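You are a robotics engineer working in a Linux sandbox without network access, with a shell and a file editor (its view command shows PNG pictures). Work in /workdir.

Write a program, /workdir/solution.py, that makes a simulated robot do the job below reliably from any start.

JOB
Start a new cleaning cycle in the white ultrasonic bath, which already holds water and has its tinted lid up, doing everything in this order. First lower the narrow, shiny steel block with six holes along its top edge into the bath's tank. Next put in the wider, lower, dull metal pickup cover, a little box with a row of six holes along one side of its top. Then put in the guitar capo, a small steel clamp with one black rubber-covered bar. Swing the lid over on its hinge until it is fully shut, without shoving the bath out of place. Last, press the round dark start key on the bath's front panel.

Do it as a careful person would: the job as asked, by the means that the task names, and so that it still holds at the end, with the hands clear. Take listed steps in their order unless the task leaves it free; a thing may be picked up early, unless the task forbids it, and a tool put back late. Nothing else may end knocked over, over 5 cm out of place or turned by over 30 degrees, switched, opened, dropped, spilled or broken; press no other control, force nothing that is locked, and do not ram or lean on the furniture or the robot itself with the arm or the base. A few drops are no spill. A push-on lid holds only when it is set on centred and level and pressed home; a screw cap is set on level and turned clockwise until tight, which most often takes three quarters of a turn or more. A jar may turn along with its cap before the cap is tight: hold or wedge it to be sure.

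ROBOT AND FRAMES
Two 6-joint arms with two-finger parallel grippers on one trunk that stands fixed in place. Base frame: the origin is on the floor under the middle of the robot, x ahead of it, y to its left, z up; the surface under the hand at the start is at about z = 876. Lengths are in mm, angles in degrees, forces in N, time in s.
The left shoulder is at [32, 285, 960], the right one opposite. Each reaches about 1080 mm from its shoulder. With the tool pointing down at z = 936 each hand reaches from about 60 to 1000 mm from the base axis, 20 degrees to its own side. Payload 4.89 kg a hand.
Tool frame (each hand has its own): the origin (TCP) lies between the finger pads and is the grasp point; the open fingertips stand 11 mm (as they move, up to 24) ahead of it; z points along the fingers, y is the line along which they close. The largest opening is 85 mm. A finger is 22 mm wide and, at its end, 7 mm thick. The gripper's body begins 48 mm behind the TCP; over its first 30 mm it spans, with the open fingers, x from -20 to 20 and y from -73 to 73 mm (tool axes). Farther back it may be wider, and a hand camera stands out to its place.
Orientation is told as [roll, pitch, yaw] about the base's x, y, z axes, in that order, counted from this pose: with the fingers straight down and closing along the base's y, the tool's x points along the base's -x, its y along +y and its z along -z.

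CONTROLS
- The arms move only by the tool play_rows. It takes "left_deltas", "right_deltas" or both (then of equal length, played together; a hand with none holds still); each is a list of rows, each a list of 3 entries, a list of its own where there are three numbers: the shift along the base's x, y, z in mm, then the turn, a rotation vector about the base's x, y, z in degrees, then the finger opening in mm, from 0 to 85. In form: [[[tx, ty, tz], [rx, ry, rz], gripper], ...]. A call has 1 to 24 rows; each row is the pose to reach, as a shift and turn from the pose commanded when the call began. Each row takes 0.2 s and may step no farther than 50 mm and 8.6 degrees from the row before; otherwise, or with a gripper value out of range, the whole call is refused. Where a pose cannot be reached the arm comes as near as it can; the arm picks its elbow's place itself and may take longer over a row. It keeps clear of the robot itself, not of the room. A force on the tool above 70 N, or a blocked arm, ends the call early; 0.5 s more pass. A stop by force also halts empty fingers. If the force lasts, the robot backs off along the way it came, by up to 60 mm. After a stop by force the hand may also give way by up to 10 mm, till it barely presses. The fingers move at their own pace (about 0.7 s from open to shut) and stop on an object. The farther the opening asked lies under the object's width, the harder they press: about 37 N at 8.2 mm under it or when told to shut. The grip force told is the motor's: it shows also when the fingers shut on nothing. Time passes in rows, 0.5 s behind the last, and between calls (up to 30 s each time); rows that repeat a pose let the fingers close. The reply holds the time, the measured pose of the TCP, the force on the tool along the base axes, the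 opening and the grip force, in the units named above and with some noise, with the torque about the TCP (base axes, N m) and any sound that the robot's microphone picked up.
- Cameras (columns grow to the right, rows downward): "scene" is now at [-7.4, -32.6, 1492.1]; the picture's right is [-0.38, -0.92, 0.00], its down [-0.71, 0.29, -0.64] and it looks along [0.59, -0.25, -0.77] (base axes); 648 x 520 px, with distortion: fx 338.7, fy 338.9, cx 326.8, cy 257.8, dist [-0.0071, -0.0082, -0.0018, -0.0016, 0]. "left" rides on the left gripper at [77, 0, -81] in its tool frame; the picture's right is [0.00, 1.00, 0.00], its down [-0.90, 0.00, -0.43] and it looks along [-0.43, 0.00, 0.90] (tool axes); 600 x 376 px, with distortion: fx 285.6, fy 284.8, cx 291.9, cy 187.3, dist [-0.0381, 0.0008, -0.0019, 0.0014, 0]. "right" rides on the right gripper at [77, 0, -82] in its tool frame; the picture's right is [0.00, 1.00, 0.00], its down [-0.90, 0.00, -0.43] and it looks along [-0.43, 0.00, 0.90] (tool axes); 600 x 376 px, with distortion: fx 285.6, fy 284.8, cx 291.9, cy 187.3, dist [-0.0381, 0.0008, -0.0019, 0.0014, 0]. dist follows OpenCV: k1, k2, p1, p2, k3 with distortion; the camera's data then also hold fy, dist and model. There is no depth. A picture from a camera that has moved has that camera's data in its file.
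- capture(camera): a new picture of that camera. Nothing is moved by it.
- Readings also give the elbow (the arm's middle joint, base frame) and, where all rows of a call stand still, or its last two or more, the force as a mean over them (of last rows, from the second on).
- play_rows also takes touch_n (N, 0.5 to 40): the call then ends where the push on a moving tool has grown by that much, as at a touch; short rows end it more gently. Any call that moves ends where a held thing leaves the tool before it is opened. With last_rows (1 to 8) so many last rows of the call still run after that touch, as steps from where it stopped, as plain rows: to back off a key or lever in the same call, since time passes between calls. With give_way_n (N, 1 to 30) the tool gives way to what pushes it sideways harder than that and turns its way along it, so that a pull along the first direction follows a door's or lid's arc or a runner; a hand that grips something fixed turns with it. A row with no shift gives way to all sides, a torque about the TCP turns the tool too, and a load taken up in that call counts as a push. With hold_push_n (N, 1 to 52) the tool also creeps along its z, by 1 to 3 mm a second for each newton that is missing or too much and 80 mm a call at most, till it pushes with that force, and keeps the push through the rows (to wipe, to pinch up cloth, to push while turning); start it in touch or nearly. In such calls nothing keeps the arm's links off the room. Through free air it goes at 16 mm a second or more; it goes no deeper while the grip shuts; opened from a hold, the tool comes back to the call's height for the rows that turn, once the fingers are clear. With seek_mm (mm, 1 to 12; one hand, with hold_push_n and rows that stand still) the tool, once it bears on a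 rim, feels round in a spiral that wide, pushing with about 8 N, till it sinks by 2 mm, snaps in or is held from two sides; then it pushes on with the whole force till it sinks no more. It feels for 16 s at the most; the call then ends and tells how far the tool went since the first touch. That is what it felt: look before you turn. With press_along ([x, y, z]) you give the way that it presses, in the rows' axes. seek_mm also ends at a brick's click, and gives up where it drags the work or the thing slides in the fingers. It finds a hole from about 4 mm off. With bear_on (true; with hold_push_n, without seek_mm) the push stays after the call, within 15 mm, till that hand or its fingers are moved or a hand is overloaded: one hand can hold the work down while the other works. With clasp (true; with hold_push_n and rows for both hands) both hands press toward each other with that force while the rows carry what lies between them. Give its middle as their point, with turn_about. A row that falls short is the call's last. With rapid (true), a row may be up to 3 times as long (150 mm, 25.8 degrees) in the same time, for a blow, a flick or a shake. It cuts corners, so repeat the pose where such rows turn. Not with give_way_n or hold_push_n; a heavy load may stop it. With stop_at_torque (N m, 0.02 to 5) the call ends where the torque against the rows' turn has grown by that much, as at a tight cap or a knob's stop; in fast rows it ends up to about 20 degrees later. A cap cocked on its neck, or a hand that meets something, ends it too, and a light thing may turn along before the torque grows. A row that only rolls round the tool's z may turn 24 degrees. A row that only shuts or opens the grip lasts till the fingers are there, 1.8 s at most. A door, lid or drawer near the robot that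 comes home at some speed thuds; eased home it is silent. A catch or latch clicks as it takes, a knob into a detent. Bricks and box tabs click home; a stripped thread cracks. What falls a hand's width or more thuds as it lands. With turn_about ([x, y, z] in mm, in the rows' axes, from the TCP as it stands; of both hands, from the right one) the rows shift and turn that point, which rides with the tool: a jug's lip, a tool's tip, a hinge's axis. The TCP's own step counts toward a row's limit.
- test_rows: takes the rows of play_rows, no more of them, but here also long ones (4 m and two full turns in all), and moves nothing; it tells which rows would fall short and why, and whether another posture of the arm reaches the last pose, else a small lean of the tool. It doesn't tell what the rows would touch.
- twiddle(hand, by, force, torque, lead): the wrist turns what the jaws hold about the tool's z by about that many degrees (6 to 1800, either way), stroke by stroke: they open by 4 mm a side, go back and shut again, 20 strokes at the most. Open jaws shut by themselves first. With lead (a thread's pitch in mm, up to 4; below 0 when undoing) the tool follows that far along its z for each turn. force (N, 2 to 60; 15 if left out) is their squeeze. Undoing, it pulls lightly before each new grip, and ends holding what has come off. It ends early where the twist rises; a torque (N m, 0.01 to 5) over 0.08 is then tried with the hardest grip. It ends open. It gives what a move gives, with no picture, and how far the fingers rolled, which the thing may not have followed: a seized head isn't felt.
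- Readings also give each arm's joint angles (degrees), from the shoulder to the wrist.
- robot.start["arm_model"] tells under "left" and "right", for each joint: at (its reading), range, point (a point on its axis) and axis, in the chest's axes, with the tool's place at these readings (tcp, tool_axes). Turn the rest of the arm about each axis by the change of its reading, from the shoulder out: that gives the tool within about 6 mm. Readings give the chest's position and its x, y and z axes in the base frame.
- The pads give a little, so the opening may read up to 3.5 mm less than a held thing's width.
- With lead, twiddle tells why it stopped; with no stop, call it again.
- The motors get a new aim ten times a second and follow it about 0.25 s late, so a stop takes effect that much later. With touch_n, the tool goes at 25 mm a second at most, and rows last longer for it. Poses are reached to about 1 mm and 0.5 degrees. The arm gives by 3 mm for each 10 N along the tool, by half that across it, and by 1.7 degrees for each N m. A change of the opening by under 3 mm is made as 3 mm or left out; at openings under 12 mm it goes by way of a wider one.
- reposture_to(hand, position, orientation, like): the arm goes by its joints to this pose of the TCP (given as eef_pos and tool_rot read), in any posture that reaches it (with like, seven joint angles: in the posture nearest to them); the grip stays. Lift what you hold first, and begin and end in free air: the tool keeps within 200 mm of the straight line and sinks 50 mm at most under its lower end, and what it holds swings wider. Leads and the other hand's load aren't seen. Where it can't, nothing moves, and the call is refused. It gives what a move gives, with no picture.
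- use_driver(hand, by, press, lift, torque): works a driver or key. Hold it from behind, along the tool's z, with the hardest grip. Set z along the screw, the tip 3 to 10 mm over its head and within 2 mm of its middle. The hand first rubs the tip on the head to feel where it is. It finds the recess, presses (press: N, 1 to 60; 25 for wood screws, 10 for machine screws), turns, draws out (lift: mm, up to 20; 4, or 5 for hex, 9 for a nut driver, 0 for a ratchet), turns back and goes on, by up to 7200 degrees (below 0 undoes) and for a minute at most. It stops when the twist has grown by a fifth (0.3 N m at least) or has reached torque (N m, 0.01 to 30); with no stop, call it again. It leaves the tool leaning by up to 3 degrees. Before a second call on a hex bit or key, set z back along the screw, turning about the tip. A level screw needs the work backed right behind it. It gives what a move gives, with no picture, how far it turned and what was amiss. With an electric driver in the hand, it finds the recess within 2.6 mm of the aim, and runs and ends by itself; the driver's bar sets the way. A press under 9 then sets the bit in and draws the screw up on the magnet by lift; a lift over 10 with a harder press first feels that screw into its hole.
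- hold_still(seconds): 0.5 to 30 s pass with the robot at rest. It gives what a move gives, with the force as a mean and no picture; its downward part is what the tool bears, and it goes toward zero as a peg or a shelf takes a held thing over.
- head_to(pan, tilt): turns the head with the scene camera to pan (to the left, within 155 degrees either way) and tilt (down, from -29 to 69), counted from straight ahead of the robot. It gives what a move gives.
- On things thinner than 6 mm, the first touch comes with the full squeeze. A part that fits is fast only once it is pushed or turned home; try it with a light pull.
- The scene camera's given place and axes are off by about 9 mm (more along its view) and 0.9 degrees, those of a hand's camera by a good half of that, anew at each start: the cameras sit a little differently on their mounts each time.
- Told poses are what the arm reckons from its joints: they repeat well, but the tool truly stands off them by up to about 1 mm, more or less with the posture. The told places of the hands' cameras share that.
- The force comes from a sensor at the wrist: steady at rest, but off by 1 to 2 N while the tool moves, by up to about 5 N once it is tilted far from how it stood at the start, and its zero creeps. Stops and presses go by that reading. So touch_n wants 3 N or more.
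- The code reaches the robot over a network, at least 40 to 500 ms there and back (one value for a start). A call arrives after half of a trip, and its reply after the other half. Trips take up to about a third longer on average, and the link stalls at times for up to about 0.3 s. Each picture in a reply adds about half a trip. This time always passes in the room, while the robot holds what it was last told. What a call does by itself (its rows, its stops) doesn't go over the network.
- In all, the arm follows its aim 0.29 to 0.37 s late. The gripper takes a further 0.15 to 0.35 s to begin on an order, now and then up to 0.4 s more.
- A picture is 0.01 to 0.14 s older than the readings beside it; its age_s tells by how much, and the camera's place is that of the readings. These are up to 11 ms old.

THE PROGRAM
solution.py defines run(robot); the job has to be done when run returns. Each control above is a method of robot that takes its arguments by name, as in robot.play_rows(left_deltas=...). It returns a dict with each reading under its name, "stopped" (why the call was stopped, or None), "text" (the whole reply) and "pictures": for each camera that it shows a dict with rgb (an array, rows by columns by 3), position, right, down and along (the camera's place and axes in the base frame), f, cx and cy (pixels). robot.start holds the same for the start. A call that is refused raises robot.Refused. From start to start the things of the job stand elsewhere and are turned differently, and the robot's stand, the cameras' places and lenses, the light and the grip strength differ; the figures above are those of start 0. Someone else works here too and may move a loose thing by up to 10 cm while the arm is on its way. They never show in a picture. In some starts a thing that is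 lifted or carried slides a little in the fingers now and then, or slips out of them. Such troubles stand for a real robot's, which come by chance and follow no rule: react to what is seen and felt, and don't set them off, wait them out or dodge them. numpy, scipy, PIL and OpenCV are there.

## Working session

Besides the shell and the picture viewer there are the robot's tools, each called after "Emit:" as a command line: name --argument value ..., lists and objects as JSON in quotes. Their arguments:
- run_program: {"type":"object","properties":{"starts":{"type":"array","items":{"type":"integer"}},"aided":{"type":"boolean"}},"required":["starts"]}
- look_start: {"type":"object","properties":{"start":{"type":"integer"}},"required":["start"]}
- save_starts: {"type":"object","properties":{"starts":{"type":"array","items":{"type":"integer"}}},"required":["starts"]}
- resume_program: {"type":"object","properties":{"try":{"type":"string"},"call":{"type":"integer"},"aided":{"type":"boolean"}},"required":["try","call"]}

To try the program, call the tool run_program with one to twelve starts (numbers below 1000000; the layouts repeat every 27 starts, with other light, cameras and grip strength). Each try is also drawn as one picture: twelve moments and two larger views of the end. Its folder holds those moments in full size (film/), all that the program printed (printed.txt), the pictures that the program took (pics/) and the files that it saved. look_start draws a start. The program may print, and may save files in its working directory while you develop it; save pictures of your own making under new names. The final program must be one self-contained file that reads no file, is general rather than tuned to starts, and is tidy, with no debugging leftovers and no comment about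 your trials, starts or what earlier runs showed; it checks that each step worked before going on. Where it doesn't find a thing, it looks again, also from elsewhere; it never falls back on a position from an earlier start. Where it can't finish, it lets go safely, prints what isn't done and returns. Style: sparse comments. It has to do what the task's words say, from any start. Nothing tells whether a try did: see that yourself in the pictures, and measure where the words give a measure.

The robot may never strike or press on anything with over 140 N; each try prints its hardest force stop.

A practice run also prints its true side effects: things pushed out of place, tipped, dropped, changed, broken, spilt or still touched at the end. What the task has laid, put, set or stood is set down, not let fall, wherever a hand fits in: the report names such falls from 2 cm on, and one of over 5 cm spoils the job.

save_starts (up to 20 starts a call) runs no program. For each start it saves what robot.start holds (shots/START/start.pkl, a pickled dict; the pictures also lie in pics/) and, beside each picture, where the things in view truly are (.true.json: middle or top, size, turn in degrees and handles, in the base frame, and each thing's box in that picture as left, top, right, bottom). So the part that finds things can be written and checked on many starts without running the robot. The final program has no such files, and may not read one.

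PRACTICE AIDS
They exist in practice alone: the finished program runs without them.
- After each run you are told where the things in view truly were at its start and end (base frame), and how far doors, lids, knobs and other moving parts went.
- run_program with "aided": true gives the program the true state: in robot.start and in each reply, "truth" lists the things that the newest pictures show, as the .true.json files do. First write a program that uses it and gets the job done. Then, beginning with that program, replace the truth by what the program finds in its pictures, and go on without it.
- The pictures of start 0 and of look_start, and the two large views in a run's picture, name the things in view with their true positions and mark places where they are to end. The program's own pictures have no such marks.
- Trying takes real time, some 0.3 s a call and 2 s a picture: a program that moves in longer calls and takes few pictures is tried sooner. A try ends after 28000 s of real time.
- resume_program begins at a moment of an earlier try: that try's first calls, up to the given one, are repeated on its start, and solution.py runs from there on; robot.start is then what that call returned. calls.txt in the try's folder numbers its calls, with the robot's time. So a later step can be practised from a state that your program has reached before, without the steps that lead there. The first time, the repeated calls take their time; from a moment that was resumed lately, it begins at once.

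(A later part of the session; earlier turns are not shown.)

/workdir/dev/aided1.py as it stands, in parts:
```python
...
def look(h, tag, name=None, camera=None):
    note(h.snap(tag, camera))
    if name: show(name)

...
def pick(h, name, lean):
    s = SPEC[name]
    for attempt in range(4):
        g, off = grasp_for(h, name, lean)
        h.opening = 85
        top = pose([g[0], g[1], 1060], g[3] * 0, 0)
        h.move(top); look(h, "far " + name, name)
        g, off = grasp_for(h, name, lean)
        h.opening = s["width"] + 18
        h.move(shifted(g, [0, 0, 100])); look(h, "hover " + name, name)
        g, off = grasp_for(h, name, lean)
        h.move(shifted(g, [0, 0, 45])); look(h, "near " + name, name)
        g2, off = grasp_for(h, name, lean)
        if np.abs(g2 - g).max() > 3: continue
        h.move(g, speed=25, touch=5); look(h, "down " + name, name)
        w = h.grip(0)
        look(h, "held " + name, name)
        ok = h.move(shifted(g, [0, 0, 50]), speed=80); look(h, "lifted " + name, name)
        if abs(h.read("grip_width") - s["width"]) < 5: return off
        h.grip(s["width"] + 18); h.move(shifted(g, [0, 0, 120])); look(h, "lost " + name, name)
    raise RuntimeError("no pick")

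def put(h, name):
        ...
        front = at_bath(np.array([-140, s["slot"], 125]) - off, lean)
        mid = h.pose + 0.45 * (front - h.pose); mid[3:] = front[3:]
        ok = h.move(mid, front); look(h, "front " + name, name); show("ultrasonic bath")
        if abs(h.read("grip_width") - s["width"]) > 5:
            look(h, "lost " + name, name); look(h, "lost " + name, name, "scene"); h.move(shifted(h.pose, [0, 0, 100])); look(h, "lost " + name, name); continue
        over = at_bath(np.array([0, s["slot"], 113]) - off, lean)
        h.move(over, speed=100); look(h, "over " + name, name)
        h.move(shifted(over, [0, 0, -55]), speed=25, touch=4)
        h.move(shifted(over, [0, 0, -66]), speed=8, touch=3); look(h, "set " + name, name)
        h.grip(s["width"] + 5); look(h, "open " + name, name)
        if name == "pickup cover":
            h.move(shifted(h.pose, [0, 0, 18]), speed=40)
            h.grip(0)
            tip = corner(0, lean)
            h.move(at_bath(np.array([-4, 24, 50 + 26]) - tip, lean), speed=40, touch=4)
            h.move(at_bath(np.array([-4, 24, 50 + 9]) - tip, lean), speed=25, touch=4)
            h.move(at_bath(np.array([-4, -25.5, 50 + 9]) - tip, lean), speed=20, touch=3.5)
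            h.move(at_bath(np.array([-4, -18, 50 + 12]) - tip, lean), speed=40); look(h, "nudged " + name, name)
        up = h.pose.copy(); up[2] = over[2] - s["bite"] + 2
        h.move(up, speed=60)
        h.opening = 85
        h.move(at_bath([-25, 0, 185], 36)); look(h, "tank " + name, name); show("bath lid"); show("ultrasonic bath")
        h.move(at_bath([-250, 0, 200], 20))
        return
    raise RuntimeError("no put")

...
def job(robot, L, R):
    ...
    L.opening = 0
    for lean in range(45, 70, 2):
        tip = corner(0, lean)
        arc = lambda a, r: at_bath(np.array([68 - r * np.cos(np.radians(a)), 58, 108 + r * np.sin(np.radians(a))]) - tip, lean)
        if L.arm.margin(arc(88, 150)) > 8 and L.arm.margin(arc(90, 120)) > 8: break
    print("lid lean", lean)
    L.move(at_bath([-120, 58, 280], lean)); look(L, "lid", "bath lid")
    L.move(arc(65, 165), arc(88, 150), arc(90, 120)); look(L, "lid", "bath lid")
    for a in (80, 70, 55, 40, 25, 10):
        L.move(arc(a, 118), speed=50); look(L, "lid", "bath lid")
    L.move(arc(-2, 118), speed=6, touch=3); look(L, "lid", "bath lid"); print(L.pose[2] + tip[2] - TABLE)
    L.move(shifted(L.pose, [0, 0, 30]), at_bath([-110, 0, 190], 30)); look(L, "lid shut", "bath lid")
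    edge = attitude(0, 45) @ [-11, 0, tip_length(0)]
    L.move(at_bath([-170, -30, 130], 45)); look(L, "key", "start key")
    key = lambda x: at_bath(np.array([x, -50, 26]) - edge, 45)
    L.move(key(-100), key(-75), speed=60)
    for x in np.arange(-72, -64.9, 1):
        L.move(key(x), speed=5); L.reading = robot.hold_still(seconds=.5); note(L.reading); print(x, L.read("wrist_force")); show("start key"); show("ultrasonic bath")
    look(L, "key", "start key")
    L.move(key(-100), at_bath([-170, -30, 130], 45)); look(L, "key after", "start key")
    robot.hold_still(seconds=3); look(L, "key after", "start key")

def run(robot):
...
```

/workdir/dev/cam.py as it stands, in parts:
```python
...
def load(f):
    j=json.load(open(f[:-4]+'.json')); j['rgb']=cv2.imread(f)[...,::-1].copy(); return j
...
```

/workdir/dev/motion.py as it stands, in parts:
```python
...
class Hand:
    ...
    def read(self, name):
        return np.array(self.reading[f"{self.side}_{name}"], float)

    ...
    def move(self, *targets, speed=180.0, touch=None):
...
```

View /workdir/v/a.jpg

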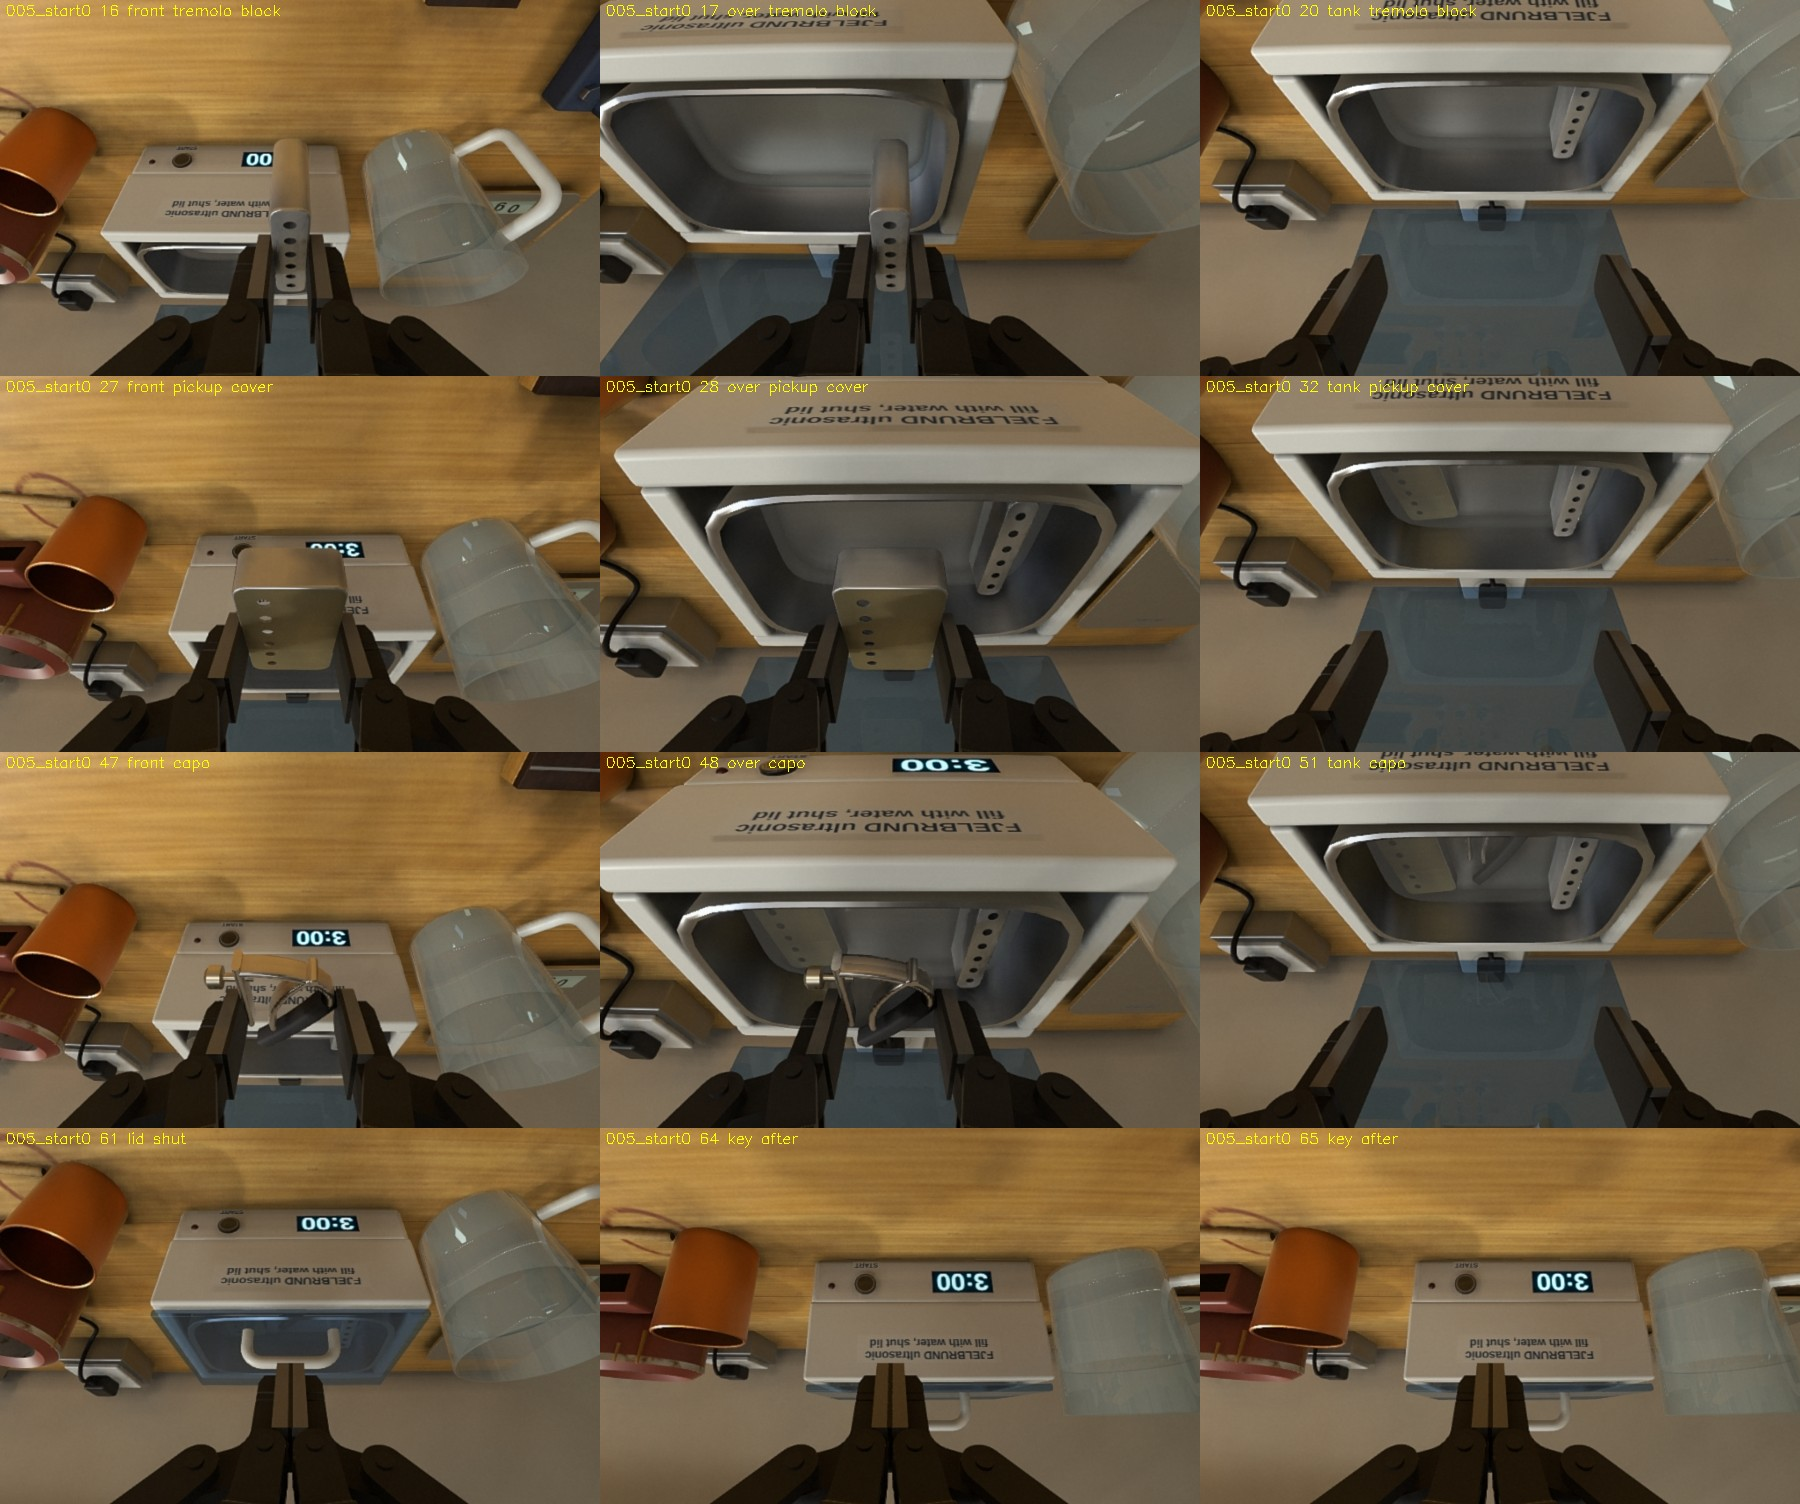

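```bash
cd /workdir; sed -n '150,172p' runs/005_start0/printed.txt | sed 's/the force on the tool changed.*got/TOUCH/' | tr -s ' ' | cut -c1-150; python3 - <<'E'
import pickle,numpy as np
L=pickle.load(open('/workdir/runs/005_start0/log.pkl','rb'))['log']
for i in (62,64,65):
    im=L[i]['pic']['rgb']; print(L[i]['tag'], im[156:160,230:234].reshape(-1,3).mean(0))
E
sed -i 's/h.move(at_bath(np.array(\[-4, 24, 50 + 26\])/h.move(at_bath(np.array([-7, 24, 50 + 26])/; s/np.array(\[-4, 24, 50 + 9\])/np.array([-7, 24, 50 + 6])/; s/np.array(\[-4, -25.5, 50 + 9\])/np.array([-7, -23, 50 + 6])/; s/np.array(\[-4, -18, 50 + 12\])/np.array([-7, -16, 50 + 12])/' dev/aided1.py
python3 - <<'E'
import re
s=open('/workdir/dev/aided1.py').read()
s=s.replace("for a in (80, 70, 55, 40, 25, 10):\n        L.move(arc(a, 118), speed=50); look(L, \"lid\", \"bath lid\")","L.move(*[arc(a, 118) for a in range(80, 5, -10)], speed=50); look(L, \"lid\", \"bath lid\")")
s=s.replace("np.arange(-72, -64.9, 1)","(-70, -68.5, -67)").replace("    robot.hold_still(seconds=3); look(L, \"key after\", \"start key\")\n","")
s=s.replace('; look(h, "held " + name, name)','').replace('        look(h, "held " + name, name)\n','').replace('; look(h, "set " + name, name)','').replace('; look(h, "nudged " + name, name)','')
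open('/workdir/dev/aided1.py','w').write(s)
E
cat dev/motion.py dev/aided1.py > solution.py
```

```text
 194.2 l [ 978.9 148. 1119.2 0. 45. 0. ] err [-0.8 0.6 0.2 0. 0. -0.1] [ 0. 0.7 -0.1] 0.0 27.0 
 TRUE bath lid [1000.0, 90.0, 1048.0] None None None 64.8
 196.1 l [ 951.6 148. 1105. 0. 45. 0. ] err [ 0.2 0.4 -0.3 0. 0. -0.1] [ 0.8 0.4 -0.4] 0.0 26.3 heard: thud
 TRUE bath lid [958.0, 90.0, 986.0] None None None -0.0
 197.9 l [ 928.9 148. 1084.2 0. 45. 0. ] err [-0.2 0.4 -0.1 0. 0. -0.1] [0.2 0.4 0.2] 0.0 26.4 
 TRUE bath lid [958.0, 90.0, 986.0] None None None -0.0
 199.8 l [ 912.3 148. 1058.2 0. 45. 0. ] err [ 0.2 0.6 -0.1 0. 0. -0.1] [ 0. 0.9 -0.1] 0.0 25.9 
 TRUE bath lid [958.0, 90.0, 986.0] None None None -0.0
 201.8 l [ 903. 148. 1028.8 0. 45. 0. ] err [-0.2 -0.1 -0.2 0. -0.1 0. ] [ 0. 0.8 -0.1] 0.0 26.5 
 TRUE bath lid [958.0, 90.0, 986.0] None None None -0.0
 206.2 l [ 901.3 148. 1004.2 0. 45. 0. ] err [ 0.8 0.3 8.7 0. -0.1 -0.1] [0.7 0.2 0.9] 0.0 26.4 stopped in row 17 (left hand): TOUCH
 TRUE bath lid [958.0, 90.0, 986.0] None None None -0.0
112.58731357279783
 208.1 l [ 850. 90. 1066. 0. 30. 0.] err [-0.4 0.2 -0.3 -0.1 0.1 0.2] [ 0.6 0.6 -0.2] 0.0 26.2 
 TRUE bath lid [958.0, 90.0, 986.0] None None None -0.0
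 209.8 l [ 790. 60. 1006. 0. 45. 0.] err [-0.4 0.6 -0.1 0.1 0. 0.1] [ 0.1 0.8 -0.2] 0.0 26.4 
 TRUE start key [892.0, 40.0, 902.0] None None None -0.0
 213.3 l [860.7 40. 910.8 0. 45. 0. ] err [-0.5 -0.3 0.1 0.2 -0.1 0.1] [-0.2 0.6 -0.1] 0.0 26.9 
 214.8 l [863.7 40. 910.8 0. 45. 0. ] err [-0.2 -0.5 -0.4 0.2 -0.1 0.1] [-0.1 0.4 -0.7] 0.0 26.5 
-72.0 [-0.1 0.6 -0.8]
 TRUE start key [892.0, 40.0, 902.0] None None None -0.0
 TRUE ultrasonic bath [960.0, 90.0, 929.0] -90.0 0 [876.0, 981.0] None
 217.0 l [864.7 40. 910.8 0. 45. 0. ] err [ 0.2 0.3 -0.2 0.2 0. 0.1] [-0.1 0.3 -0.4] 0.0 26.5 
key [50.875  32.0625 22.75  ]
key after [40.125 23.125 14.875]
key after [42.9375 24.6875 15.6875]
```

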